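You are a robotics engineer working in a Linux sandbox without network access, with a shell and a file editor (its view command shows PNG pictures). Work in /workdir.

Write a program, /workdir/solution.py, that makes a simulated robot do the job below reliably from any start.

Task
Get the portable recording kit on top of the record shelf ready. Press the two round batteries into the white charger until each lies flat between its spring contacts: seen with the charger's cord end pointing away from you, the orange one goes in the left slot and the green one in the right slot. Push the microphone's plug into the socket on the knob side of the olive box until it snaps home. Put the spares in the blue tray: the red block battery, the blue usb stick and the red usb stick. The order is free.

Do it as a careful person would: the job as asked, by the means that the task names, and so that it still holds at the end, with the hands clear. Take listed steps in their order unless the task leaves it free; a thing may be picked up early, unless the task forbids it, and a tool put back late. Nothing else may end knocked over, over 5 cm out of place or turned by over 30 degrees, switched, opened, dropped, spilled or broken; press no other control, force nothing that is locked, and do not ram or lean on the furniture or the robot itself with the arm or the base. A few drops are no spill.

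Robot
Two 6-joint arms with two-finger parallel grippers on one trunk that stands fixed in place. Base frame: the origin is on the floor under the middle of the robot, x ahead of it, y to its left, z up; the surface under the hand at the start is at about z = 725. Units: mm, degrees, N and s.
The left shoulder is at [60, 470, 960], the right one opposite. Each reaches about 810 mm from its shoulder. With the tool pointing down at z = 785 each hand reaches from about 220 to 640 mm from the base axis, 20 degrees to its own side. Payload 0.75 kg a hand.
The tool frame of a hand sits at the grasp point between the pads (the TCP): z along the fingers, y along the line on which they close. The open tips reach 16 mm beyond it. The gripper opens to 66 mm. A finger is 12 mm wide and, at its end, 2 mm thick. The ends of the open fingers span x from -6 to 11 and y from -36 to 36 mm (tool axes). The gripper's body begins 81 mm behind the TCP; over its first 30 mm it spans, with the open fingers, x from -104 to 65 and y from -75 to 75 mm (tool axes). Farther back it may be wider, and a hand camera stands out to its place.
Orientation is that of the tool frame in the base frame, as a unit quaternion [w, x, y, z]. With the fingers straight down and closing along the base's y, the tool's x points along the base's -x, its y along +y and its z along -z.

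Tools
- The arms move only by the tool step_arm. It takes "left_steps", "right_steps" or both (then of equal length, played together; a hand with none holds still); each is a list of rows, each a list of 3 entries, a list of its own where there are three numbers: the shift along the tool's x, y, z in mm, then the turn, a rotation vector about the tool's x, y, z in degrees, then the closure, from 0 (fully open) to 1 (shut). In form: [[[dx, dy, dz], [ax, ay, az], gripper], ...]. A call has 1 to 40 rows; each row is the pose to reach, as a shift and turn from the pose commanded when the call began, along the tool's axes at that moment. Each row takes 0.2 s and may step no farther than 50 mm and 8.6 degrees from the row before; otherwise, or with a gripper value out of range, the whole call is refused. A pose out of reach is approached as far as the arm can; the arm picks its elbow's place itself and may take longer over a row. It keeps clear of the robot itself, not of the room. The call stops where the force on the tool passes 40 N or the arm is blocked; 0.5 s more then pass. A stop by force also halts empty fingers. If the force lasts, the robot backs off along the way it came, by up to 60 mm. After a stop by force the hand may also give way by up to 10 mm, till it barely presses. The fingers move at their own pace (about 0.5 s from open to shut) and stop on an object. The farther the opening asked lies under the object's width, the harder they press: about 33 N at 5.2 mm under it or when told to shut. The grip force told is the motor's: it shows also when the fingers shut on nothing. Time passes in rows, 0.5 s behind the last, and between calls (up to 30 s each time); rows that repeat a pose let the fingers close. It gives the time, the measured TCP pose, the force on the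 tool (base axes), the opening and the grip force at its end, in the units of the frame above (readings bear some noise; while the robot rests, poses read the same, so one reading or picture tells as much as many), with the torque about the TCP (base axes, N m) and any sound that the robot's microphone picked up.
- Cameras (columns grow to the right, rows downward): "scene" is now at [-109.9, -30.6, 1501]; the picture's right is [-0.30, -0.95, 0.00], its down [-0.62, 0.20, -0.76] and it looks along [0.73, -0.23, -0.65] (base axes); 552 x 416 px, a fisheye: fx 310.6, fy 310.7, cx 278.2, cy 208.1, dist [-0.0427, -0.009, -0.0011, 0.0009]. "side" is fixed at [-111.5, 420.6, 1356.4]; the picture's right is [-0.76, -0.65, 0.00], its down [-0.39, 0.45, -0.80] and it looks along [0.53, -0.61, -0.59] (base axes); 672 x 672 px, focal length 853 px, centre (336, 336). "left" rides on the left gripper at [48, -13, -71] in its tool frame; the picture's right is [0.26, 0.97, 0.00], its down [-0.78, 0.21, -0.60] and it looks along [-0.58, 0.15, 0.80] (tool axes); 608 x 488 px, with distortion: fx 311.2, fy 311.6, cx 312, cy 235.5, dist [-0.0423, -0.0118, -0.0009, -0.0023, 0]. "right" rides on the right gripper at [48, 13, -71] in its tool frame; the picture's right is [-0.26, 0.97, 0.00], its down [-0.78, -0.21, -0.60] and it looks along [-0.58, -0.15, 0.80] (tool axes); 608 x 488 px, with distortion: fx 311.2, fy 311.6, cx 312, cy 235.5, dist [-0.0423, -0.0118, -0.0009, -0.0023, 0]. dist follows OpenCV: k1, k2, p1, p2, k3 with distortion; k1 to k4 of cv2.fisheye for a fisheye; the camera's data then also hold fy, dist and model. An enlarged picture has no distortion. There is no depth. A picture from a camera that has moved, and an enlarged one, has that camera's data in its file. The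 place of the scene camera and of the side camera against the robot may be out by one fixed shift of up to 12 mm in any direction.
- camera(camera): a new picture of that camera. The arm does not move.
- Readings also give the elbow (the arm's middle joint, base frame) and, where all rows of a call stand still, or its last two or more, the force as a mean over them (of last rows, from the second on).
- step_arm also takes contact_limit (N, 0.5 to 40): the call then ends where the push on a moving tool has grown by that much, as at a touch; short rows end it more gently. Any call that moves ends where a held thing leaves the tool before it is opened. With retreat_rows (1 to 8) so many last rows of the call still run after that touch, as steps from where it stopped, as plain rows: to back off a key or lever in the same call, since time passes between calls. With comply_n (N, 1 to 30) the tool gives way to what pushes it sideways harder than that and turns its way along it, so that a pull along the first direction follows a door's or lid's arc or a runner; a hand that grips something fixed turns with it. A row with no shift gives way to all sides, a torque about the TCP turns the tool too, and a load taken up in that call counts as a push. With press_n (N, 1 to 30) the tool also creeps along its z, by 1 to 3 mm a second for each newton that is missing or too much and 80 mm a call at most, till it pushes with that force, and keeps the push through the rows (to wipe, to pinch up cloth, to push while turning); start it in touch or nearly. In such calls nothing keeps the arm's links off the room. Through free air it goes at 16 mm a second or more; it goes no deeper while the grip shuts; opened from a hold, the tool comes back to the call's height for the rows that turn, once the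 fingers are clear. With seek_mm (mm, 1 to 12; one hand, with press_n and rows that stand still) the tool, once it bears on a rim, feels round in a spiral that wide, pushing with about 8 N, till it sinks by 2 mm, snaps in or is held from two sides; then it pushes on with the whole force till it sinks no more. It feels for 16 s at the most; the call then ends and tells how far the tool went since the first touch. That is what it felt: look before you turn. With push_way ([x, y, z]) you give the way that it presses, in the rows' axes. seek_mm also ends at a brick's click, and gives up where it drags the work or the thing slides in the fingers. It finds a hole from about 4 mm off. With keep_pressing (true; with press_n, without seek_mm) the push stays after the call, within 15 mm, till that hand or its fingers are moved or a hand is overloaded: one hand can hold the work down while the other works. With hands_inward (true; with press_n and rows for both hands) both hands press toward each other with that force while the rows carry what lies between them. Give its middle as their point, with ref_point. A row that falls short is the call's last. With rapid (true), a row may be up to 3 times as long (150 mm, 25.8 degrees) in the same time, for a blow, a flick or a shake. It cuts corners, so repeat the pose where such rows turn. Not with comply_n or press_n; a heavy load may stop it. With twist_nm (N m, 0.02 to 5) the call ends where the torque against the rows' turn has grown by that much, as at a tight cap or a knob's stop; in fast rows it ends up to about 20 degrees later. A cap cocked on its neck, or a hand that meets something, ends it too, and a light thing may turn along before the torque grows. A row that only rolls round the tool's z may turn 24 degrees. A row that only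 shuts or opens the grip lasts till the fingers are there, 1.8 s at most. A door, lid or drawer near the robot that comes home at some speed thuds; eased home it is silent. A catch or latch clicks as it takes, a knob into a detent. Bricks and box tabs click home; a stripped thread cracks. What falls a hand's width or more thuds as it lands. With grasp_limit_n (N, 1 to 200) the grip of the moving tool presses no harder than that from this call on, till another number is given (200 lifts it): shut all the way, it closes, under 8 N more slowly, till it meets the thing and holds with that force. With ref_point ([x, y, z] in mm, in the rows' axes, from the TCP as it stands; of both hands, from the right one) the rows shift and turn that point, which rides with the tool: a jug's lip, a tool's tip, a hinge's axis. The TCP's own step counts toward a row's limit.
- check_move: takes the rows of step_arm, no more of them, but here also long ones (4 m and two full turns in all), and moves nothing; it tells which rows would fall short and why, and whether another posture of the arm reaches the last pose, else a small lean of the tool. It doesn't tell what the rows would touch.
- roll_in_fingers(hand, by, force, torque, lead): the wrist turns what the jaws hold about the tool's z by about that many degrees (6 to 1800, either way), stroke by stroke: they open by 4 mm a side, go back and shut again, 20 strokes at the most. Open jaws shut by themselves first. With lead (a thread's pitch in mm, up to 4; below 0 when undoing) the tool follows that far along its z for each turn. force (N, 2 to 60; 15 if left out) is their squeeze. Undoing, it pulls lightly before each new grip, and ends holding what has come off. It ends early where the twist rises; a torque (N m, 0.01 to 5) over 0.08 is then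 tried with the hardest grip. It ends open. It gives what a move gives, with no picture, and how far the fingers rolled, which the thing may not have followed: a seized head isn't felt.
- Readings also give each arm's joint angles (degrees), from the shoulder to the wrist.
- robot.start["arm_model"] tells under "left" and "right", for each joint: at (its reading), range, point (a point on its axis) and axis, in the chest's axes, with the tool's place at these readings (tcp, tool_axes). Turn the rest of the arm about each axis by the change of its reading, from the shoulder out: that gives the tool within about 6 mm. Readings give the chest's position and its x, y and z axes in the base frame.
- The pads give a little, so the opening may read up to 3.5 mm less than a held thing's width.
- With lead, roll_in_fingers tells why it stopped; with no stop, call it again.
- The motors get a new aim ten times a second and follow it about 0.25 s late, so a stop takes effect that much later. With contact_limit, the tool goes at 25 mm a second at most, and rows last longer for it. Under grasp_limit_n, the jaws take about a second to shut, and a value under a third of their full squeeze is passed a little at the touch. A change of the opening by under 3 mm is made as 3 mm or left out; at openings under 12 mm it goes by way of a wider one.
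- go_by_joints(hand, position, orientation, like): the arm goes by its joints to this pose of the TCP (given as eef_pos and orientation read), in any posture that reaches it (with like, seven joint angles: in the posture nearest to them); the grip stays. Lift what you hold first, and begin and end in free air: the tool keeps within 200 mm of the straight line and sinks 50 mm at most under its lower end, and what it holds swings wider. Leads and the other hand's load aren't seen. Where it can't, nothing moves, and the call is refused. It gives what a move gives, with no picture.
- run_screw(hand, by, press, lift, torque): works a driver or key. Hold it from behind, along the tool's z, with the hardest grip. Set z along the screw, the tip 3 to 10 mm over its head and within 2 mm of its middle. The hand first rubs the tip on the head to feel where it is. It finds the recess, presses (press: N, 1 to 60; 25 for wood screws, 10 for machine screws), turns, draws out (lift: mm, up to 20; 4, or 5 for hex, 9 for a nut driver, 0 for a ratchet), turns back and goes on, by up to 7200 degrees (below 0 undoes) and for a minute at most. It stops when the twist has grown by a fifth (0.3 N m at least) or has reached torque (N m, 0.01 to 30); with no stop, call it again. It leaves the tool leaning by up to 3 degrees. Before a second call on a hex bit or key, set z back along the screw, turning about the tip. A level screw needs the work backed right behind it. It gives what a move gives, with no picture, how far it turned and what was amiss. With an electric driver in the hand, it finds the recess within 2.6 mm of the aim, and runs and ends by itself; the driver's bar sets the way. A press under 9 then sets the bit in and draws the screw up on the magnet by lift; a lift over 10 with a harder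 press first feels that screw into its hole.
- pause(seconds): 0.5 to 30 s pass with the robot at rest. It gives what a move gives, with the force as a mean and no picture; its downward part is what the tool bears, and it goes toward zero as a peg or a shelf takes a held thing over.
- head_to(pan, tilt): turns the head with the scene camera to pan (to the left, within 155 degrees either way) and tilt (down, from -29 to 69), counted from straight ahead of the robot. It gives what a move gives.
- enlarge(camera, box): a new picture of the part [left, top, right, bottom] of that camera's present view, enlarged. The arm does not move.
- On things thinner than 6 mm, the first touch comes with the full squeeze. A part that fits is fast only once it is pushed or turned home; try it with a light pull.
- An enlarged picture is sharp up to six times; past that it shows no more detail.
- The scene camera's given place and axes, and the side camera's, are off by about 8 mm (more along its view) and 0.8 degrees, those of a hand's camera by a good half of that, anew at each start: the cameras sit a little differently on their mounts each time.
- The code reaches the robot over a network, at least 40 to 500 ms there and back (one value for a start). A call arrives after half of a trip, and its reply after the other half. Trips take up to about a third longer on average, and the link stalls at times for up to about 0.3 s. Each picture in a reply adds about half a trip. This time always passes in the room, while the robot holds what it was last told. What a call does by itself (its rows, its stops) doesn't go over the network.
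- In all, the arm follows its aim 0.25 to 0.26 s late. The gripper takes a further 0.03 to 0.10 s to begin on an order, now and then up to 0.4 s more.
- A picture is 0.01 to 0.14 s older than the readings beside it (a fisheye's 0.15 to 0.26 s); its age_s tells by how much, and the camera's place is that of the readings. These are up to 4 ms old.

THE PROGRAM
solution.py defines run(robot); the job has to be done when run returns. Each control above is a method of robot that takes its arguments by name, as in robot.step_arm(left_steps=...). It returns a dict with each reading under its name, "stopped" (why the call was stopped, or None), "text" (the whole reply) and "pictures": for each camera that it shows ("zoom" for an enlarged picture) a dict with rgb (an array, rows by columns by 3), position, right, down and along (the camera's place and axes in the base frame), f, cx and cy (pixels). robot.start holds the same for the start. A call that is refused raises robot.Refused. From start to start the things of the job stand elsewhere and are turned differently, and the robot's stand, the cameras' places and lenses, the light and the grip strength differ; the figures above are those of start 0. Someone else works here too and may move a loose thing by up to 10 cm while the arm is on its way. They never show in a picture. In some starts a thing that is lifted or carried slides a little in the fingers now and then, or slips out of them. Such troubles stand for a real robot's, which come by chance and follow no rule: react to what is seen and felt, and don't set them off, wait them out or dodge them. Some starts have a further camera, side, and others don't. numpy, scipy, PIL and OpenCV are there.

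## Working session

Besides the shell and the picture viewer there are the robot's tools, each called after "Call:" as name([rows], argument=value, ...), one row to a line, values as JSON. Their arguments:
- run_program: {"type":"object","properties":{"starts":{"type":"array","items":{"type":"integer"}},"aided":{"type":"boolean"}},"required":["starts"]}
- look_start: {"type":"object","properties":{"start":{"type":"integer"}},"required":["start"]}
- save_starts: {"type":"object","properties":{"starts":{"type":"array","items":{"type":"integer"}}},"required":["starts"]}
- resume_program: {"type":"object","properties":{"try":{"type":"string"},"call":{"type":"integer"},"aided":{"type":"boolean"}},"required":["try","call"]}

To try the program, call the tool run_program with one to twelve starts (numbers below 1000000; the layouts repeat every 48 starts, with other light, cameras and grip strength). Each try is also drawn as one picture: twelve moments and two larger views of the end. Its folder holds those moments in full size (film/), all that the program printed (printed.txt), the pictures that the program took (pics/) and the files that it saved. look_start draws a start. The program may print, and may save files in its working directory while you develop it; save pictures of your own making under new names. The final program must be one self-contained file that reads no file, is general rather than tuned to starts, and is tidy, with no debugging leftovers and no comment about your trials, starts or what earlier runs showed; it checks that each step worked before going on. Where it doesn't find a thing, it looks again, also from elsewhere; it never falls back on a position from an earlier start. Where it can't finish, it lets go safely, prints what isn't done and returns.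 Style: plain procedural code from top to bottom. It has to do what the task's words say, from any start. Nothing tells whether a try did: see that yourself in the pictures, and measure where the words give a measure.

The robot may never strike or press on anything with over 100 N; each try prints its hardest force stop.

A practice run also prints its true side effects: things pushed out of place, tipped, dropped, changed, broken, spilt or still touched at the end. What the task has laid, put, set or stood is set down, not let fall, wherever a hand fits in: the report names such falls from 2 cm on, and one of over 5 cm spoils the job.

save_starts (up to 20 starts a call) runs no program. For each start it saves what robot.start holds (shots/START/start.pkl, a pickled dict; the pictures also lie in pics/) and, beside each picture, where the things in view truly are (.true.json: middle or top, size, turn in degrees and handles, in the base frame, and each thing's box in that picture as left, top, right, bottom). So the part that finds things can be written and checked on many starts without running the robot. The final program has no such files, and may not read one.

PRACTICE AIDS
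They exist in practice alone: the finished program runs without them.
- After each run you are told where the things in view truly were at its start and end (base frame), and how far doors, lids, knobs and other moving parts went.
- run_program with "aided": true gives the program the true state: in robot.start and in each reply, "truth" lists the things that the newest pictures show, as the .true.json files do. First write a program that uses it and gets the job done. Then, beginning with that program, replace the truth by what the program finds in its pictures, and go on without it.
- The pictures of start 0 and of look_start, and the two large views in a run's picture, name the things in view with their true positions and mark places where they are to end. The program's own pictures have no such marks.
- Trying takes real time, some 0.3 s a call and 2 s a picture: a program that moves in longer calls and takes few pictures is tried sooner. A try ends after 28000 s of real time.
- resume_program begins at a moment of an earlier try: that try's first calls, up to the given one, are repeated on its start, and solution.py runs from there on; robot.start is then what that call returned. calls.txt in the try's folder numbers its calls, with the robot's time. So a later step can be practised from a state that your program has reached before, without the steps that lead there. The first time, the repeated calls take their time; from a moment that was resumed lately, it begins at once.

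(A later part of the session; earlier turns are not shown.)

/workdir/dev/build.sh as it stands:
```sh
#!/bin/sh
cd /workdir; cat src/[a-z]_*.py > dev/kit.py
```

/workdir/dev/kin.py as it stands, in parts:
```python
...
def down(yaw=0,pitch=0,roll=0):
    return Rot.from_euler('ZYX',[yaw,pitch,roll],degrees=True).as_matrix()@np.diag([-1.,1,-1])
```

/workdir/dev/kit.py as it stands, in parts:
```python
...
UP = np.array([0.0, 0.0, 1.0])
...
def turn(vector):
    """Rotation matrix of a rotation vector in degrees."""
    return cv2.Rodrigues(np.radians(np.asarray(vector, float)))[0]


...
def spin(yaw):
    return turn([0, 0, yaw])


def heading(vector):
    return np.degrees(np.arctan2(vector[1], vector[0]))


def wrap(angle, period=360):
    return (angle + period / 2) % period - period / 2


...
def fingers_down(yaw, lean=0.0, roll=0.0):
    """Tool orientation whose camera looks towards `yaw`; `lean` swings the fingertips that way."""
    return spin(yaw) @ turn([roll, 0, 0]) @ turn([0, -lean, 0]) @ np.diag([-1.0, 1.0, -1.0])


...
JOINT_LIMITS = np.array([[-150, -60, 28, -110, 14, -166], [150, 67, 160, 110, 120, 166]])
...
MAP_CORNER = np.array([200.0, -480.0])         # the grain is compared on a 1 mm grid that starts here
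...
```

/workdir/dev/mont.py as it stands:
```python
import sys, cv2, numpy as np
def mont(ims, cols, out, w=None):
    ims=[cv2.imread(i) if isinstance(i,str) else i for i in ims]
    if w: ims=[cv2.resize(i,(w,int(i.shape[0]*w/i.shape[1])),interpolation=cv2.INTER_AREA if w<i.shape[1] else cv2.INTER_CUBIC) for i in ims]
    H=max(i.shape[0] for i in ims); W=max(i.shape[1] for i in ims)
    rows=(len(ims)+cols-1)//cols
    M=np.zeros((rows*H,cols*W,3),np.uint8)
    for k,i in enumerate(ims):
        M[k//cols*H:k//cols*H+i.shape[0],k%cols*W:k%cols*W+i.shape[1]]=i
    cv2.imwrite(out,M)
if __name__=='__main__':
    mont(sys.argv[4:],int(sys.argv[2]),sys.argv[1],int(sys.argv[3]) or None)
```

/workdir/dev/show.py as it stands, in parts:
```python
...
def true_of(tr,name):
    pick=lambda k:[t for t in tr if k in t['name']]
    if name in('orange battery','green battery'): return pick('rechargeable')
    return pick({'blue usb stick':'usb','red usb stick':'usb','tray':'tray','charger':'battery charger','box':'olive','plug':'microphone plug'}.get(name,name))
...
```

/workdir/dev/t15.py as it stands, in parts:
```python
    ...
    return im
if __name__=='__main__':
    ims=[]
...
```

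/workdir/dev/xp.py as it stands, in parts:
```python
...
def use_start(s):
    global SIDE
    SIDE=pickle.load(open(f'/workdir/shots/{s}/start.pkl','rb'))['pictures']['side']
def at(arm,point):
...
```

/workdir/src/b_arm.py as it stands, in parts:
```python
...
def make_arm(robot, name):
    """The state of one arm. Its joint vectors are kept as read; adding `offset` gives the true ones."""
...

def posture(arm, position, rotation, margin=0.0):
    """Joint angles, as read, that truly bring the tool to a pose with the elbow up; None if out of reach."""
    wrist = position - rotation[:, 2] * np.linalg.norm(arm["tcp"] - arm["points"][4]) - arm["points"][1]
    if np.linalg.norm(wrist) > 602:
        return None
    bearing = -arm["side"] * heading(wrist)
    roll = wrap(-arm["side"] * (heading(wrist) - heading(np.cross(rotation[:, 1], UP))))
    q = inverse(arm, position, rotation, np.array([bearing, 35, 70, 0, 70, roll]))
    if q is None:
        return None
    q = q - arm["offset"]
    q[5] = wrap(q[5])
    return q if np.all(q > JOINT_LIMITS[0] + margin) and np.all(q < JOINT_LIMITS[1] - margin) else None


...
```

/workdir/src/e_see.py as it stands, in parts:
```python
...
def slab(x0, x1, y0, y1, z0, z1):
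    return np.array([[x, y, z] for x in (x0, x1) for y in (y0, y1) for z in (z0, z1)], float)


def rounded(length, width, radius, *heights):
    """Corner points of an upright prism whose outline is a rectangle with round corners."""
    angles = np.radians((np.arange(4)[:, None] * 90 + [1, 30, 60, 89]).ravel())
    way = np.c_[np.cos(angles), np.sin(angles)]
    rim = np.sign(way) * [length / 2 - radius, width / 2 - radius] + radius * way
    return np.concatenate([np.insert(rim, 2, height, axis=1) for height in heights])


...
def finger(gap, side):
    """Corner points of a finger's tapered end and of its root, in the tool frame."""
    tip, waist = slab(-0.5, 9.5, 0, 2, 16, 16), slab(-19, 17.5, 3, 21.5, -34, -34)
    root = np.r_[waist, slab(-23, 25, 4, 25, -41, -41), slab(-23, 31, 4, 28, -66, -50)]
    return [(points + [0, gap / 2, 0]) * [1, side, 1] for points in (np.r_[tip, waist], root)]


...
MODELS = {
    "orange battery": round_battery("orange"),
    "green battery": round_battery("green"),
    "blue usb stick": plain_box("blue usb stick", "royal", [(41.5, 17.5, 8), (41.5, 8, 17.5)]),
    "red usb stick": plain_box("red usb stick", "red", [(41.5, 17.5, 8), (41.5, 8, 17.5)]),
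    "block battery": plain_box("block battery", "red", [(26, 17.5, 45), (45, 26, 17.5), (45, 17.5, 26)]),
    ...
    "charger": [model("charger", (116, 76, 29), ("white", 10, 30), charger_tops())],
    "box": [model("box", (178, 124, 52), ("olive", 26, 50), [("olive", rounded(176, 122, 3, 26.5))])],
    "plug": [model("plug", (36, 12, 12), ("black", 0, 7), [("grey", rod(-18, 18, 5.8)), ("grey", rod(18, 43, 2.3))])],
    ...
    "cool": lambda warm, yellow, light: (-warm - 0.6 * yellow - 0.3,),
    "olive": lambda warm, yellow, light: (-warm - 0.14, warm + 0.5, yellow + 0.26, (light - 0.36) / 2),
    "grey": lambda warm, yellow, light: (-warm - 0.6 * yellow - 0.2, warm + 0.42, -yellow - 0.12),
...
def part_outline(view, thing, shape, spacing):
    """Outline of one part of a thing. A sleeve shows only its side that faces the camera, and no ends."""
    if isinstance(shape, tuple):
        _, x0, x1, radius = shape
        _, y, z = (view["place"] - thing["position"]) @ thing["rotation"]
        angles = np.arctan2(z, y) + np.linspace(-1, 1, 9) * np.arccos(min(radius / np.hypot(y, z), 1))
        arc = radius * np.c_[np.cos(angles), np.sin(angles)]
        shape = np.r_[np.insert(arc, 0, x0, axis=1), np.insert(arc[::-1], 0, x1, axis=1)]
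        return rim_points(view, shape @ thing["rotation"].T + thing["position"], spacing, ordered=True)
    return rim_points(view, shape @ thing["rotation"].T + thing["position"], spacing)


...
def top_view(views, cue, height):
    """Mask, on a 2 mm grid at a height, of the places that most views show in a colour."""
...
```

View /workdir/view/m.png

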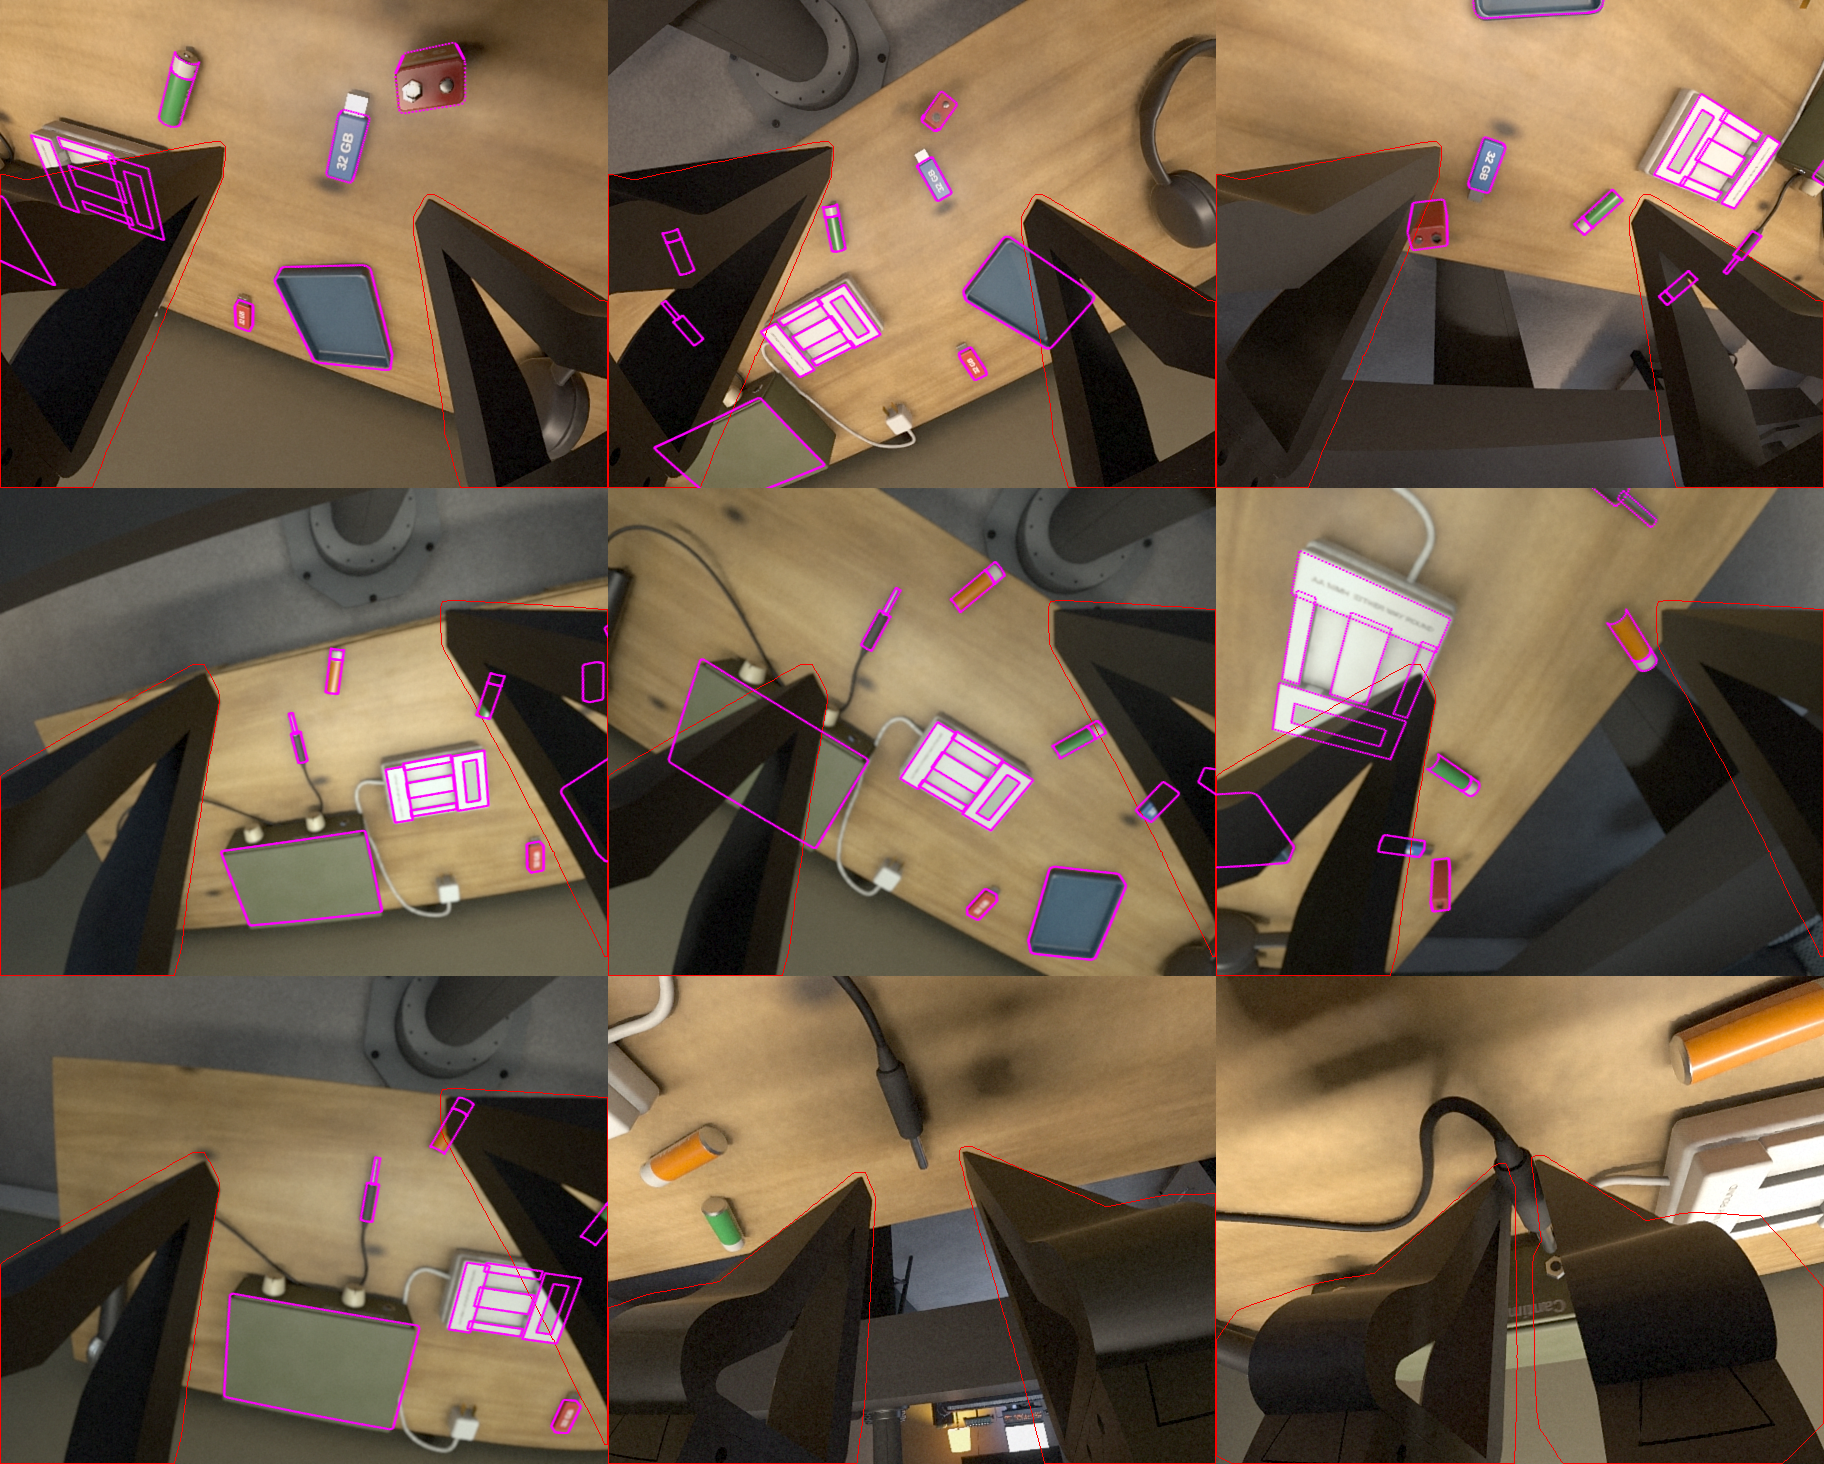

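```bash
cd /workdir; python3 - <<'E'
s=open('src/e_see.py').read()
s=s.replace('slab(-19, 17.5, 3, 21.5, -34, -34)','slab(-19, 17.5, 5.5, 21.5, -34, -34)').replace('slab(-23, 25, 4, 25, -41, -41), slab(-23, 31, 4, 28, -66, -50)','slab(-23, 25, 6.5, 25, -41, -41), slab(-23, 31, 7.5, 28, -66, -50)')
s=s.replace('rounded(176, 122, 3, 26.5)','rounded(176, 122, 3, 26.5, 21)')
s=s.replace('''    "olive": lambda''','''    "wood": lambda warm, yellow, light: (0.13 - np.abs(warm), 0.25 - np.abs(yellow), light - 0.35),
    "olive": lambda''')
open('src/e_see.py','w').write(s)
E
cat > src/f_plan.py <<'E'
# ---------------------------------------------------------------- planning

GRIP = np.array([5.0, 0.0, 13.0])               # middle of the pads' ends, in the tool frame
HOVER = 45                                      # the hand takes its last look from this far back
SPARES = ["red usb stick", "blue usb stick", "block battery"]
SLOTS = {"orange battery": 18.7, "green battery": -18.7}     # to the left, seen towards the cord end
TRAY_FLOOR = 2.0


def lattice(x0, x1, y0, y1, z0, z1, step=14):
    """Points that fill a box."""
    ticks = [np.linspace(low, high, int((high - low) / step) + 2) for low, high in ((x0, x1), (y0, y1), (z0, z1))]
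    return np.stack(np.meshgrid(*ticks), -1).reshape(-1, 3)


def hand_points(gap):
    """Points all over the gripper, in the tool frame, and the extra room that each should have."""
    back = np.array([0, 3, 6, 10, 15, 21, 28, 36, 44, 52, 62, 75])
    fingers = np.array([[x, side * (gap / 2 + y), 16 - b] for b in back for side in (1, -1)
                        for x in np.linspace(max(-0.5 - 0.37 * b, -23), 9.5 + 0.17 * b if b < 50 else 31, 3)
                        for y in (0, min(2 + 0.4 * b, 28))])
    body = np.r_[lattice(-22, 35, -77, 77, -100, -72), lattice(-112, -36, -27, 27, -140, -95),
                 lattice(22, 66, -27, 27, -93, -69), lattice(-42, 42, -42, 42, -230, -135, 40)]
    return np.r_[fingers, body], np.r_[(16 - fingers[:, 2]) / 20, np.full(len(body), 5.0)]


def extent(thing):
    """Half the size of the box that holds a thing with its ends, which aren't always told apart."""
    more = {"blue usb stick": (11, 0, 0), "red usb stick": (11, 0, 0), "plug": (25, 0, 0), "block battery": (2, 0, 3)}
    return thing["size"] / 2 + more.get(thing["name"], 0)


def obstacles(world, *left_out):
    """Boxes (middles, axes, half sizes) round the wall and the things on the shelf."""
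    boxes = [world["wall"]]
    for name, thing in world["things"].items():
        if name in left_out:
            continue
        if name == "tray":
            pieces = [((0, side * 41.5, 0), (65, 1.5, 7)) for side in (1, -1)]
            pieces += [((side * 64, 0, 0), (1.5, 42.5, 7)) for side in (1, -1)]
        elif name == "charger":
            pieces = [((0, 0, -4.5), (58, 38, 10)), ((44, 0, 0), (10.5, 36, 14.5)), ((-37.5, 0, 0), (18, 36, 11.5))]
        elif name == "box":
            pieces = [((0, 0, 0), (89, 62, 27)), ((-30, -71, -3), (10, 10, 10)), ((50, -71, 2), (10, 10, 10))]
        else:
            pieces = [((0, 0, 0), extent(thing))]
        boxes += [(thing["position"] + thing["rotation"] @ middle, thing["rotation"], half) for middle, half in pieces]
    return [np.array(column, float) for column in zip(*boxes)]


def gaps(points, boxes):
    """For each box, point and axis of the box: how far the point lies outside it."""
    middles, axes, halves = boxes
    return np.abs((points - middles[:, None]) @ axes) - halves[:, None]


def room(position, rotation, gap, boxes):
    """The least distance between the hand in a pose and the boxes."""
    points, extra = hand_points(gap)
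    return (gaps(points @ rotation.T + position, boxes).max(2) - extra).min()


def pose_cost(arm, position, rotation, gap, boxes):
    """How awkward it is to work in a pose and to come to it along the fingers; None if that can't be done."""
    q = posture(arm, position, rotation, 3)
    if q is None:
        return None
    back = position - HOVER * rotation[:, 2]
    free = min(room(point, rotation, gap, boxes) for point in (position, (position + back) / 2, back))
    if free < -1.5 or any(posture(arm, point, rotation) is None for point in (back, position + 25 * UP)):
        return None
    lean = np.degrees(np.arcsin(rotation[2, 0]))
    return (max(0, 6 - free) ** 2 + max(0, 50 - q[2]) / 2 + max(0, 30 - q[4]) / 4 + max(0, q[4] - 105) / 3
            + max(0, abs(q[5]) - 140) / 5 + (lean + 8) ** 2 / 100)


def in_hand(thing, position, rotation):
    """A thing in the frame of the tool that closes on it; the pads centre it and square it up."""
    facing = rotation.T @ thing["rotation"]
    across = np.abs(facing[1]).argmax()
    axis = facing[:, across] * np.sign(facing[1, across])
    return dict(thing, position=(thing["position"] - position) @ rotation * [1, 0, 1], width=thing["size"][across],
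                rotation=turn(np.degrees(np.cross(axis, [0, 1, 0]))) @ facing)


def carried(load, position, rotation):
    """A held thing in the base frame."""
    return dict(load, position=position + rotation @ load["position"], rotation=rotation @ load["rotation"])


def holding(load, position, rotation):
    """The tool pose that brings a held thing to a pose."""
    tool = rotation @ load["rotation"].T
    return position - tool @ load["position"], tool


def grasps(world, thing):
    """Ways to take a thing, the best first."""
    boxes, (length, _, tall), ways = obstacles(world, thing["name"]), thing["size"], []
    # How far under the thing's middle the fingertips go.
    depth = 3.5 if thing["name"] in SLOTS else 4.0 if thing["name"] == "plug" else min(tall / 2 - 1.5, 20 - tall / 2)
    middle = thing["position"] - thing["rotation"][:, 0] * (5 if thing["name"] == "plug" else 0)
    turns = (0,) if thing["name"] == "plug" else (0, 90, 180, 270) if tall > length else (0, 180)
    for arm in world["arms"]:
        for yaw in heading(thing["rotation"][:, 0]) + np.array(turns):
            for lean in (-20, -10, 0, 8, 15, 20, 25, 30, 35, 40):
                rotation = fingers_down(yaw, lean)
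                position = middle - rotation @ GRIP
                position[2] = middle[2] - depth - (slab(-0.5, 9.5, 0, 0, 16, 16) @ rotation[2]).min()
                load, options = in_hand(thing, position, rotation), []
                for play in (14, 8):
                    cost = pose_cost(arm, position, rotation, load["width"] + play, boxes)
                    if cost is not None:
                        options.append((cost + (14 - play) / 2, load["width"] + play))
                if options:
                    cost, gap = min(options)
                    ways.append(dict(cost=cost, arm=arm, position=position, rotation=rotation, gap=gap, load=load))
    return sorted(ways, key=lambda way: way["cost"])


def slot_pose(world, name, flip=0, along=0.0, above=0.0, tilt=0.0):
    """A battery's pose in its slot, shifted towards the cord end and raised, with that end tilted down."""
    charger = world["things"]["charger"]
    return (charger["position"] + charger["rotation"] @ [6.8 + along, SLOTS[name], 10.5 + above],
            charger["rotation"] @ turn([0, tilt, 0]) @ spin(flip))


def tray_places(world, load):
    """Poses (cost, position, rotation) in the tray that are clear of its walls and of what lies in it."""
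    tray, half, places = world["things"]["tray"], extent(load), []
    boxes = obstacles(world, load["name"])
    spots = lattice(-48, 48, -24, 24, 0, 0, 6.1)[::2]
    for yaw in range(0, 360, 15):
        rotation = tray["rotation"] @ spin(yaw)
        reach = np.abs(spin(yaw)) @ half
        outline = lattice(-half[0], half[0], -half[1], half[1], 0, 0, 8)[::2] @ rotation.T
        for spot in spots[np.all(np.abs(spots) + reach < [58, 35.5, 99], axis=1)]:
            position = tray["position"] + tray["rotation"] @ spot + UP * (TRAY_FLOOR - 7 + load["size"][2] / 2)
            points = (outline + position) * [1, 1, 0] + UP * (tray["position"][2] - 2)
            free = gaps(points, boxes).max(2).min()
            if free > 3:
                # Things are kept towards the ends and square to the tray, which leaves room for the others.
                crowding = (60 - abs(spot[0]) + reach[0] / 2) / 6 + abs(wrap(yaw, 90)) / 10
                places.append((crowding * (load["name"] != SPARES[-1]) + max(0, 9 - free), position, rotation))
    return places


def free_places(world, load, near):
    """Poses (cost, position, rotation) on bare shelf."""
    boxes, places = obstacles(world, load["name"]), []
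    for row, column in np.argwhere(world["bare"][::12, ::12]) * 12:
        position = np.r_[MAP_CORNER + [2 * column, 2 * row], world["shelf"] + load["size"][2] / 2]
        tray = world["things"]["tray"]
        if gaps(position[None], boxes)[..., :2].max(2).min() > 42 and np.linalg.norm(position - tray["position"]) > 60:
            places += [(np.linalg.norm(position - near) / 20, position, spin(yaw)) for yaw in range(0, 360, 30)]
    return places


def goal_places(world, load):
    name = load["name"]
    if name in SLOTS:
        return [(0, *slot_pose(world, name, flip, tilt=BATTERY_TILT)) for flip in (0, 180)]
    if name == "plug":
        return [(0, *plug_pose(world, PIN_LENGTH))]
    return tray_places(world, load)


def placings(world, arm, load, places):
    """Yields the ways in which an arm can bring what it holds to these places, roughly the best first."""
    boxes, ways = obstacles(world, load["name"]), []
    for cost, position, rotation in places:
        pose = holding(load, position, rotation)
        stretch = wrist_distance(arm, *pose)
        if stretch < 600:
            ways.append(dict(cost=cost, guess=cost + max(0, stretch - 565) / 3, pose=pose, position=position,
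                             rotation=rotation))
    ways.sort(key=lambda way: way["guess"])
    for first in range(0, min(len(ways), 200), 20):
        batch = [(pose_cost(arm, *way["pose"], load["width"] + 7, boxes), way) for way in ways[first:first + 20]]
        yield from sorted((dict(way, cost=way["cost"] + cost) for cost, way in batch if cost is not None),
                          key=lambda way: way["cost"])


def direct_plan(world, thing):
    """The best grasp from which the same arm can bring a thing to its goal, or None."""
    best, places = None, goal_places(world, thing)
    for grasp in grasps(world, thing):
        if best and grasp["cost"] + min(place[0] for place in places) > best["cost"] - 1:
            break
        way = next(placings(world, grasp["arm"], grasp["load"], places), None)
        if way and (best is None or grasp["cost"] + way["cost"] < best["cost"]):
            best = dict(grasp, cost=grasp["cost"] + way["cost"], relay=None)
    return best


def plan(world, name):
    """How to take a thing: straight to its goal, or first to a place where the other hand can take it better."""
    thing = world["things"][name]
    best = direct_plan(world, thing)
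    if best and best["cost"] < 45:
        return best
    goal = world["things"]["charger" if name in SLOTS else "box" if name == "plug" else "tray"]
    places = free_places(world, thing, (thing["position"] + goal["position"]) / 2)
    for grasp in grasps(world, thing)[:3]:
        for _, way in zip(range(24), placings(world, grasp["arm"], grasp["load"], places)):
            if best and grasp["cost"] + 20 > best["cost"]:
                break
            onward = direct_plan(world, dict(thing, position=way["position"], rotation=way["rotation"]))
            cost = grasp["cost"] + way["cost"] + onward["cost"] + 15 if onward else np.inf
            if onward and (best is None or cost < best["cost"]):
                best = dict(grasp, cost=cost, relay=(0, way["position"], way["rotation"]))
        if best:
            break
    return best


BATTERY_TILT = 8
PIN_LENGTH = 25
SOCKET = np.array([-66.0, -65.0, -3.5])         # in the box's frame, whose y points away from the knob side


def plug_pose(world, depth):
    """The plug's pose with its pin this deep in the socket."""
    box = world["things"]["box"]
    rotation = box["rotation"] @ spin(90)
    return box["position"] + box["rotation"] @ SOCKET + rotation[:, 0] * (depth - 43), rotation


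def map_shelf(views, shelf):
    """The places where the shelf is bare for a good way round, and a box for the wall behind its far edge."""
    wood = cv2.morphologyEx(top_view(views, "wood", shelf), cv2.MORPH_OPEN, np.ones((5, 5), np.uint8))
    outline = max(cv2.findContours(wood, cv2.RETR_EXTERNAL, cv2.CHAIN_APPROX_NONE)[0], key=cv2.contourArea)
    corners = MAP_CORNER + 2 * cv2.boxPoints(cv2.minAreaRect(outline))
    first, second = corners[np.argsort(corners[:, 0])[2:]]
    axes = spin(wrap(heading(second - first) - 90, 180))
    wall = (np.r_[(first + second) / 2, shelf] + axes[:, 0] * 110, axes, (100, 900, 900))
    wood = cv2.morphologyEx(wood, cv2.MORPH_CLOSE, np.ones((3, 3), np.uint8))
    return cv2.erode(wood, cv2.getStructuringElement(cv2.MORPH_ELLIPSE, (41, 41)), borderValue=0), wall


E
python3 - <<'E'
s=open('/workdir/src/b_arm.py').read()
s=s.replace('''def posture(arm, position, rotation, margin=0.0):
    """Joint angles, as read, that truly bring the tool to a pose with the elbow up; None if out of reach."""
    wrist = position - rotation[:, 2] * np.linalg.norm(arm["tcp"] - arm["points"][4]) - arm["points"][1]
''','''def to_wrist(arm, position, rotation):
    """The line from the shoulder to the wrist of a tool pose."""
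    return position - rotation[:, 2] * np.linalg.norm(arm["tcp"] - arm["points"][4]) - arm["points"][1]


def posture(arm, position, rotation, margin=0.0):
    """Joint angles, as read, that truly bring the tool to a pose with the elbow up; None if out of reach."""
    wrist = to_wrist(arm, position, rotation)
''')
open('/workdir/src/b_arm.py','w').write(s)
s=open('/workdir/src/f_plan.py').read()
s=s.replace('stretch = wrist_distance(arm, *pose)','stretch = np.linalg.norm(to_wrist(arm, *pose))')
open('/workdir/src/f_plan.py','w').write(s)
E
sh dev/build.sh
cat > dev/t21.py <<'E'
from show import *
import json,glob,time
class R: pass
def world_of(s):
    r=R();r.start=pickle.load(open(f'/workdir/shots/{s}/start.pkl','rb'))
    arms=[make_arm(r,n) for n in('left','right')]
    tr={}
    for f in glob.glob(f'/workdir/shots/{s}/pics/*.true.json'):
        d=json.load(open(f));d=d if isinstance(d,list) else d['things']
        for t in d:
            if 'centre' in t: tr[(t['name'],tuple(t['centre']))]=t
    tr=list(tr.values());things={}
    for name in MODELS:
        L=sorted(true_of(tr,name),key=lambda t:t['centre'][0])
        t=L[-1] if name in('red usb stick','green battery') else L[0]
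        off={'blue usb stick':90,'red usb stick':90,'plug':90,'charger':90}.get(name,0)
        k=MODELS[name][0]
        things[name]=dict(k,position=np.r_[t['centre'][:2],725+k['size'][2]/2],rotation=spin(t['yaw']+off))
    o=things['charger']['position']-[430,-50,0]
    bare=np.zeros((450,250),np.uint8);bare[100:400,int((90+o[0])/2):int((330+o[0])/2)]=1
    return dict(arms=arms,things=things,shelf=725.,bare=bare,wall=(np.array([628+o[0]+110,0,725]),np.eye(3),(100,900,900)))
def describe(p):
    R=p['rotation'];return '%s cost %.0f yaw %.0f lean %.0f gap %.0f %s'%(p['arm']['name'][0],p['cost'],heading(np.cross(R[:,1],UP)),-np.degrees(np.arcsin(R[2,0])),p['gap'],'' if p['relay'] is None else 'RELAY '+str(p['relay'][1][:2].round()))
if __name__=='__main__':
  for s in range(int(sys.argv[1]),int(sys.argv[2])):
    w=world_of(s);t0=time.time();out=[]
    for name in list(SLOTS)+SPARES:
        for k in range(2):
            p=plan(w,name)
            if p is None: out.append(name[:3]+' NONE');break
            out.append(name[:3]+' '+describe(p))
            if p['relay'] is not None: w['things'][name]=dict(w['things'][name],position=p['relay'][1],rotation=p['relay'][2]);continue
            way=next(placings(w,p['arm'],p['load'],goal_places(w,p['load'])))
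            w['things'][name]=dict(w['things'][name],position=way['position'],rotation=way['rotation']);break
    w['things']['box']['position']+=[66,0,0];p=plan(w,'plug');out.append('plug '+(describe(p) if p else 'NONE'))
    print(s,'%.0fs'%(time.time()-t0),' | '.join(out).replace('cost ','c').replace('yaw ','y').replace('lean ','l').replace('gap ','g'),flush=True)
E
python3 dev/t21.py 0 18 > /tmp/a.txt & python3 dev/t21.py 18 36 > /tmp/b.txt; wait; cat /tmp/a.txt /tmp/b.txt
```

```text
0 5s ora r c16 y-26 l8 g28  | gre r c17 y-79 l15 g28  | red l c24 y-0 l35 g32  | blu l c6 y180 l8 g32  | blo l c0 y66 l8 g40  | plug r c2 y180 l-0 g26 
1 5s ora r c16 y32 l8 g28  | gre r c16 y86 l8 g28  | red l c21 y-0 l35 g32  | blu l c32 y180 l35 g26  | blo l c0 y-173 l8 g40  | plug r c2 y180 l-0 g26 
2 5s ora r c16 y-44 l8 g28  | gre r c20 y19 l20 g28  | red l c21 y-0 l35 g32  | blu l c6 y180 l8 g32  | blo l c0 y-112 l8 g40  | plug r c2 y180 l-0 g26 
3 4s ora r c16 y92 l8 g28  | gre r c17 y29 l15 g28  | red l c24 y-0 l35 g32  | blu l c6 y180 l8 g32  | blo l c0 y-39 l8 g32  | plug r c2 y180 l-0 g26 
4 5s ora r c16 y9 l8 g28  | gre r c17 y41 l15 g28  | red l c21 y-0 l35 g32  | blu l c6 y180 l8 g32  | blo l c0 y-21 l8 g32  | plug r c2 y180 l-0 g26 
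5 5s ora r c16 y-9 l8 g28  | gre r c16 y93 l8 g28  | red NONE | blu l c6 y180 l8 g32  | blo l c0 y-12 l8 g32  | plug r c2 y180 l-0 g26 
6 5s ora r c26 y108 l8 g28  | gre l c17 y-68 l15 g28  | red l c17 y-0 l30 g32  | blu l c10 y-0 l8 g26  | blo l c0 y-106 l8 g40  | plug r c0 y180 l8 g26 
7 5s ora r c16 y14 l8 g28  | gre r c16 y3 l8 g28  | red l c21 y-0 l35 g32  | blu l c6 y180 l8 g32  | blo l c0 y-14 l8 g32  | plug r c2 y180 l-0 g26 
8 4s ora r c16 y-78 l8 g28  | gre r c16 y92 l8 g28  | red NONE | blu l c7 y-0 l15 g32  | blo l c0 y78 l8 g32  | plug r c2 y180 l-0 g26 
9 5s ora r c16 y93 l8 g28  | gre r c16 y3 l8 g28  | red NONE | blu l c6 y180 l8 g32  | blo l c0 y173 l8 g32  | plug r c2 y180 l-0 g26 
10 3s ora r c26 y-23 l8 g28  | gre r c16 y19 l8 g28  | red NONE | blu l c6 y-0 l8 g32  | blo l c0 y-93 l8 g40  | plug r c2 y180 l8 g26 
11 4s ora r c16 y30 l8 g28  | gre r c16 y67 l8 g28  | red l c21 y-0 l35 g32  | blu l c6 y-0 l8 g32  | blo l c0 y26 l8 g32  | plug r c2 y180 l-0 g26 
12 3s ora r c16 y88 l8 g28  | gre r c16 y47 l8 g28  | red NONE | blu l c6 y180 l8 g32  | blo l c3 y-31 l20 g32  | plug r c2 y180 l-0 g26 
13 5s ora r c16 y70 l8 g28  | gre r c16 y84 l8 g28  | red l c23 y-0 l35 g32  | blu l c8 y180 l8 g32  | blo l c3 y-79 l8 g32  | plug r c2 y180 l-0 g26 
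14 15s ora r c26 y160 l8 g28  | gre l c33 y-23 l8 g28 RELAY [392.   0.] | gre r c16 y60 l8 g28  | red NONE | blu l c6 y180 l8 g32  | blo l c0 y-67 l8 g32  | plug r c2 y180 l8 g26 
15 4s ora l c24 y-50 l20 g28  | gre l c17 y-47 l15 g28  | red l c16 y-0 l30 g32  | blu l c6 y-0 l8 g32  | blo l c0 y43 l8 g32  | plug r c0 y180 l8 g26 
16 4s ora r c16 y180 l8 g28  | gre r c18 y-12 l15 g28  | red NONE | blu l c6 y180 l8 g32  | blo l c0 y-4 l8 g32  | plug r c2 y180 l-0 g26 
17 4s ora r c16 y8 l8 g28  | gre r c16 y46 l8 g28  | red l c21 y-0 l35 g32  | blu l c6 y-0 l8 g32  | blo l c0 y20 l8 g32  | plug r c2 y180 l-0 g26 
18 5s ora r c16 y-37 l8 g28  | gre r c16 y179 l8 g28  | red l c27 y-0 l35 g32  | blu l c7 y180 l15 g32  | blo l c0 y-126 l8 g40  | plug r c2 y180 l-0 g26 
19 4s ora r c30 y59 l20 g28  | gre r c16 y119 l8 g28  | red l c21 y-0 l35 g32  | blu l c6 y180 l8 g32  | blo l c0 y68 l8 g40  | plug r c2 y180 l-0 g26 
20 4s ora r c16 y48 l8 g28  | gre r c16 y117 l8 g28  | red l c21 y-0 l35 g32  | blu l c6 y180 l8 g32  | blo l c0 y-112 l8 g40  | plug r c2 y180 l-0 g26 
21 4s ora r c16 y58 l15 g28  | gre r c16 y-50 l8 g28  | red NONE | blu l c6 y180 l8 g32  | blo l c0 y-112 l8 g40  | plug r c2 y180 l-0 g26 
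22 6s ora r c16 y-42 l8 g28  | gre r c16 y-18 l8 g28  | red l c21 y-0 l35 g32  | blu l c7 y180 l8 g32  | blo l c2 y-63 l8 g32  | plug r c2 y180 l-0 g26 
23 4s ora r c16 y49 l8 g28  | gre r c16 y5 l8 g28  | red l c21 y-0 l35 g32  | blu l c37 y180 l25 g26  | blo l c0 y61 l8 g32  | plug r c2 y180 l-0 g26 
24 3s ora r c26 y91 l8 g28  | gre r c16 y-68 l8 g28  | red NONE | blu l c6 y-0 l8 g32  | blo l c0 y-88 l8 g32  | plug r c2 y180 l8 g26 
25 4s ora r c16 y117 l8 g28  | gre r c32 y-94 l-20 g28  | red NONE | blu l c6 y-0 l8 g32  | blo l c0 y-87 l8 g32  | plug r c2 y180 l-0 g26 
26 4s ora r c33 y76 l25 g28  | gre l c23 y-2 l25 g28  | red l c23 y-0 l35 g32  | blu l c20 y180 l25 g26  | blo l c0 y30 l8 g32  | plug r c2 y180 l15 g26 
27 5s ora r c16 y91 l8 g28  | gre r c16 y49 l8 g28  | red l c21 y-0 l35 g32  | blu l c8 y180 l8 g32  | blo l c3 y11 l8 g40  | plug r c2 y180 l-0 g26 
28 3s ora r c16 y66 l8 g28  | gre r c16 y72 l8 g28  | red NONE | blu l c6 y180 l8 g32  | blo l c0 y-158 l8 g32  | plug r c2 y180 l-0 g26 
29 4s ora l c21 y71 l25 g28  | gre l c17 y-96 l15 g28  | red l c16 y-0 l30 g32  | blu l c34 y-0 l35 g26  | blo l c2 y-19 l8 g32  | plug r c0 y180 l8 g26 
30 4s ora r c16 y-39 l8 g28  | gre r c16 y133 l8 g28  | red l c21 y-0 l35 g32  | blu l c6 y180 l8 g32  | blo l c0 y-157 l8 g40  | plug r c2 y180 l-0 g26 
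31 5s ora r c16 y-168 l8 g28  | gre r c17 y94 l15 g28  | red l c21 y-0 l35 g32  | blu l c8 y180 l8 g32  | blo l c3 y-63 l8 g32  | plug r c2 y180 l-0 g26 
32 3s ora r c16 y61 l8 g28  | gre r c17 y16 l8 g28  | red NONE | blu l c6 y180 l8 g32  | blo l c1 y-79 l15 g32  | plug r c2 y180 l-0 g26 
33 4s ora r c16 y0 l8 g28  | gre r c16 y116 l8 g28  | red l c21 y-0 l35 g32  | blu l c6 y180 l8 g32  | blo l c0 y170 l8 g40  | plug r c2 y180 l-0 g26 
34 14s ora r c30 y-2 l20 g28  | gre l c40 y-63 l8 g28 RELAY [392.  48.] | gre l c23 y30 l25 g28  | red l c21 y-0 l35 g32  | blu l c6 y-0 l8 g32  | blo l c0 y-13 l8 g32  | plug r c2 y180 l15 g26 
35 4s ora l c29 y-61 l-20 g28  | gre r c18 y31 l8 g28  | red l c16 y-0 l30 g32  | blu l c6 y-0 l8 g32  | blo l c0 y-168 l8 g32  | plug r c0 y180 l8 g26 
```

```bash
cd /workdir; cat > dev/t22.py <<'E'
from t21 import *
import kit
kit.JOINT_LIMITS[0][4]=-60
for s in (5,10,9):
    w=world_of(s);t=w['things']['red usb stick'];print(t['position'],w['things']['tray']['position'])
    for arm in w['arms']:
      for lean,roll in((30,0),(35,0),(40,0),(45,0),(25,10),(30,10),(35,10),(25,20),(30,20)):
        R=fingers_down(0,lean,-roll*arm['side']);p=t['position']-R@GRIP
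        print(arm['name'],lean,roll,round(np.linalg.norm(to_wrist(arm,p,R))),posture(arm,p,R),round(room(p,R,30,obstacles(w,'red usb stick')),1),(hand_points(30)[0][144:]@R.T+p)[:,2].min().round()-725)
print(np.linalg.norm(arm["tcp"] - arm["points"][4]))
E
python3 dev/t22.py
```

```text
[571.  20. 729.] [501. 123. 732.]
left 30 0 610 None 14.7 45.0
left 35 0 600 None 18.4 36.0
left 40 0 592 None 15.4 28.0
left 45 0 584 None 14.5 19.0
left 25 10 597 None 1.6 47.0
left 30 10 587 None 13.8 39.0
left 35 10 578 None 12.6 31.0
left 25 20 575 [42.01 65.37 47.94 -5.15 35.36 49.8 ] 1.6 38.0
left 30 20 565 [ 43.36  63.57  53.33 -15.16  29.13  59.74] 8.4 33.0
right 30 0 640 None 14.7 45.0
right 35 0 630 None 18.4 36.0
right 40 0 622 None 15.4 28.0
right 45 0 615 None 14.5 19.0
right 25 10 625 None 1.6 47.0
right 30 10 615 None 14.7 39.0
right 35 10 607 None 21.3 31.0
right 25 20 602 None 1.6 38.0
right 30 20 593 None 14.7 33.0
[621.  70. 729.] [541. 188. 732.]
left 30 0 611 None 14.7 45.0
left 35 0 599 None 26.7 36.0
left 40 0 590 None 22.4 28.0
left 45 0 581 None 17.9 19.0
left 25 10 602 None 1.6 47.0
left 30 10 590 None 14.7 39.0
left 35 10 580 None 22.2 31.0
left 25 20 583 None 1.6 38.0
left 30 20 572 [36.2  65.22 49.86 -6.46 29.71 46.15] 13.7 33.0
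right 30 0 710 None 14.7 45.0
right 35 0 701 None 26.7 36.0
right 40 0 692 None 22.4 28.0
right 45 0 685 None 17.9 19.0
right 25 10 696 None 1.6 47.0
right 30 10 686 None 14.7 39.0
right 35 10 677 None 21.3 31.0
right 25 20 673 None 1.6 38.0
right 30 20 664 None 14.7 33.0
[571.  20. 729.] [491.  99. 732.]
left 30 0 610 None 11.5 45.0
left 35 0 600 None 9.1 36.0
left 40 0 591 None 7.8 28.0
left 45 0 584 None 1.5 19.0
left 25 10 597 None 1.6 47.0
left 30 10 587 None 5.7 39.0
left 35 10 578 None 4.9 31.0
left 25 20 575 [42.   65.37 47.96 -5.14 35.33 49.79] 1.6 38.0
left 30 20 565 [ 43.35  63.56  53.36 -15.16  29.1   59.73] 2.1 33.0
right 30 0 640 None 11.5 45.0
right 35 0 630 None 9.1 36.0
right 40 0 622 None 7.8 28.0
right 45 0 615 None 1.5 19.0
right 25 10 625 None 1.6 47.0
right 30 10 616 None 14.7 39.0
right 35 10 607 None 14.3 31.0
right 25 20 602 None 1.6 38.0
right 30 20 593 None 14.7 33.0
199.70703542940097
```

```bash
cd /workdir; cat > dev/t22.py <<'E'
from t21 import *
import kit
kit.JOINT_LIMITS[0][4]=-60;kit.JOINT_LIMITS[1][1]=90
print(pickle.load(open('shots/0/start.pkl','rb'))['arm_model']['left']['range'])
for s in (0,5,10):
    w=world_of(s);t=w['things']['red usb stick'];print(t['position'],w['things']['tray']['position'])
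    arm=w['arms'][0]
    for yaw,lean,roll in((0,30,0),(0,35,0),(0,40,0),(0,45,0),(-10,30,0),(-10,35,0),(-10,40,0),(-20,30,0),(-20,35,0),(-20,40,0),(0,30,10),(0,35,10),(-10,30,8),(-10,35,8)):
        R=fingers_down(yaw,lean,-roll*arm['side']);p=t['position']-R@GRIP
        print(yaw,lean,roll,round(np.linalg.norm(to_wrist(arm,p,R))),posture(arm,p,R))
E
python3 dev/t22.py
```

```text
[[-175.0, 175.0], [-104.0, 70.0], [0.0, 0.0], [2.0, 178.0], [-175.0, 175.0], [-105.0, 126.0], [-175.0, 175.0]]
[571.  70. 729.] [451. 119. 732.]
0 30 0 574 [ 44.36  64.59  48.77 -28.1   47.84  59.95]
0 35 0 563 [ 45.49  62.84  54.46 -36.9   42.88  68.6 ]
0 40 0 554 [ 46.61  61.84  58.96 -47.17  39.52  78.76]
0 45 0 546 [ 47.69  61.48  62.51 -58.43  37.82  89.95]
-10 30 0 562 [ 42.95  61.69  54.82 -24.77  40.4   48.65]
-10 35 0 550 [ 43.86  59.86  60.74 -34.56  34.24  58.43]
-10 40 0 539 [ 44.75  58.78  65.55 -47.48  29.78  71.39]
-20 30 0 554 [ 41.33  59.8   58.77 -18.63  34.63  34.15]
-20 35 0 541 [ 41.94  57.91  64.9  -28.09  27.04  43.66]
-20 40 0 528 [ 42.55  56.74  69.96 -43.41  21.    59.07]
0 30 10 552 [ 41.94  59.49  60.04 -23.51  33.78  61.14]
0 35 10 542 [ 43.2   58.49  64.27 -35.79  29.55  73.48]
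-10 30 8 549 [ 40.67  58.81  61.26 -16.9   31.27  45.02]
-10 35 8 537 [ 41.66  57.41  66.37 -28.8   25.    57.03]
[571.  20. 729.] [501. 123. 732.]
0 30 0 610 None
0 35 0 600 None
0 40 0 592 [ 49.97  72.71  36.18 -39.73  50.29  70.3 ]
0 45 0 584 [ 51.03  71.13  41.96 -49.04  46.66  79.47]
-10 30 0 598 [ 46.48  73.88  29.68 -21.64  53.6   45.85]
-10 35 0 586 [ 47.41  69.54  40.52 -29.55  44.88  53.93]
-10 40 0 576 [ 48.33  67.21  47.64 -39.45  38.81  63.84]
-20 30 0 589 [ 45.    69.65  38.36 -17.14  45.72  34.11]
-20 35 0 575 [ 45.68  66.1   47.68 -24.61  36.59  41.65]
-20 40 0 563 [ 46.34  63.97  54.48 -35.47  29.41  52.57]
0 30 10 587 [ 45.6   69.04  40.19 -20.99  44.58  59.85]
0 35 10 578 [ 46.85  67.03  46.3  -30.46  39.22  69.14]
-10 30 8 583 [ 44.42  67.72  42.72 -16.02  41.47  45.91]
-10 35 8 572 [ 45.44  65.23  49.86 -25.16  34.24  54.99]
[621.  70. 729.] [541. 188. 732.]
0 30 0 611 None
0 35 0 599 None
0 40 0 590 [ 43.04  71.9   37.83 -37.9   45.52  64.15]
0 45 0 581 [ 43.99  70.08  44.16 -48.34  41.05  74.57]
-10 30 0 600 None
-10 35 0 587 [ 40.45  69.99  39.57 -25.57  42.28  45.17]
-10 40 0 576 [ 41.22  67.26  47.52 -35.55  34.91  55.23]
-20 30 0 593 [ 38.12  71.41  34.72 -12.5   45.84  24.56]
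-20 35 0 579 [ 38.61  67.13  45.52 -18.47  35.24  30.64]
-20 40 0 566 [ 39.1   64.64  53.05 -27.9   26.67  40.14]
0 30 10 590 [ 38.67  70.36  37.45 -16.32  43.81  50.27]
0 35 10 580 [ 39.79  67.63  45.03 -25.47  36.74  59.3 ]
-10 30 8 588 [ 37.48  69.48  39.06 -10.67  41.79  35.65]
-10 35 8 575 [ 38.33  66.28  47.64 -18.4   32.9   43.32]
```

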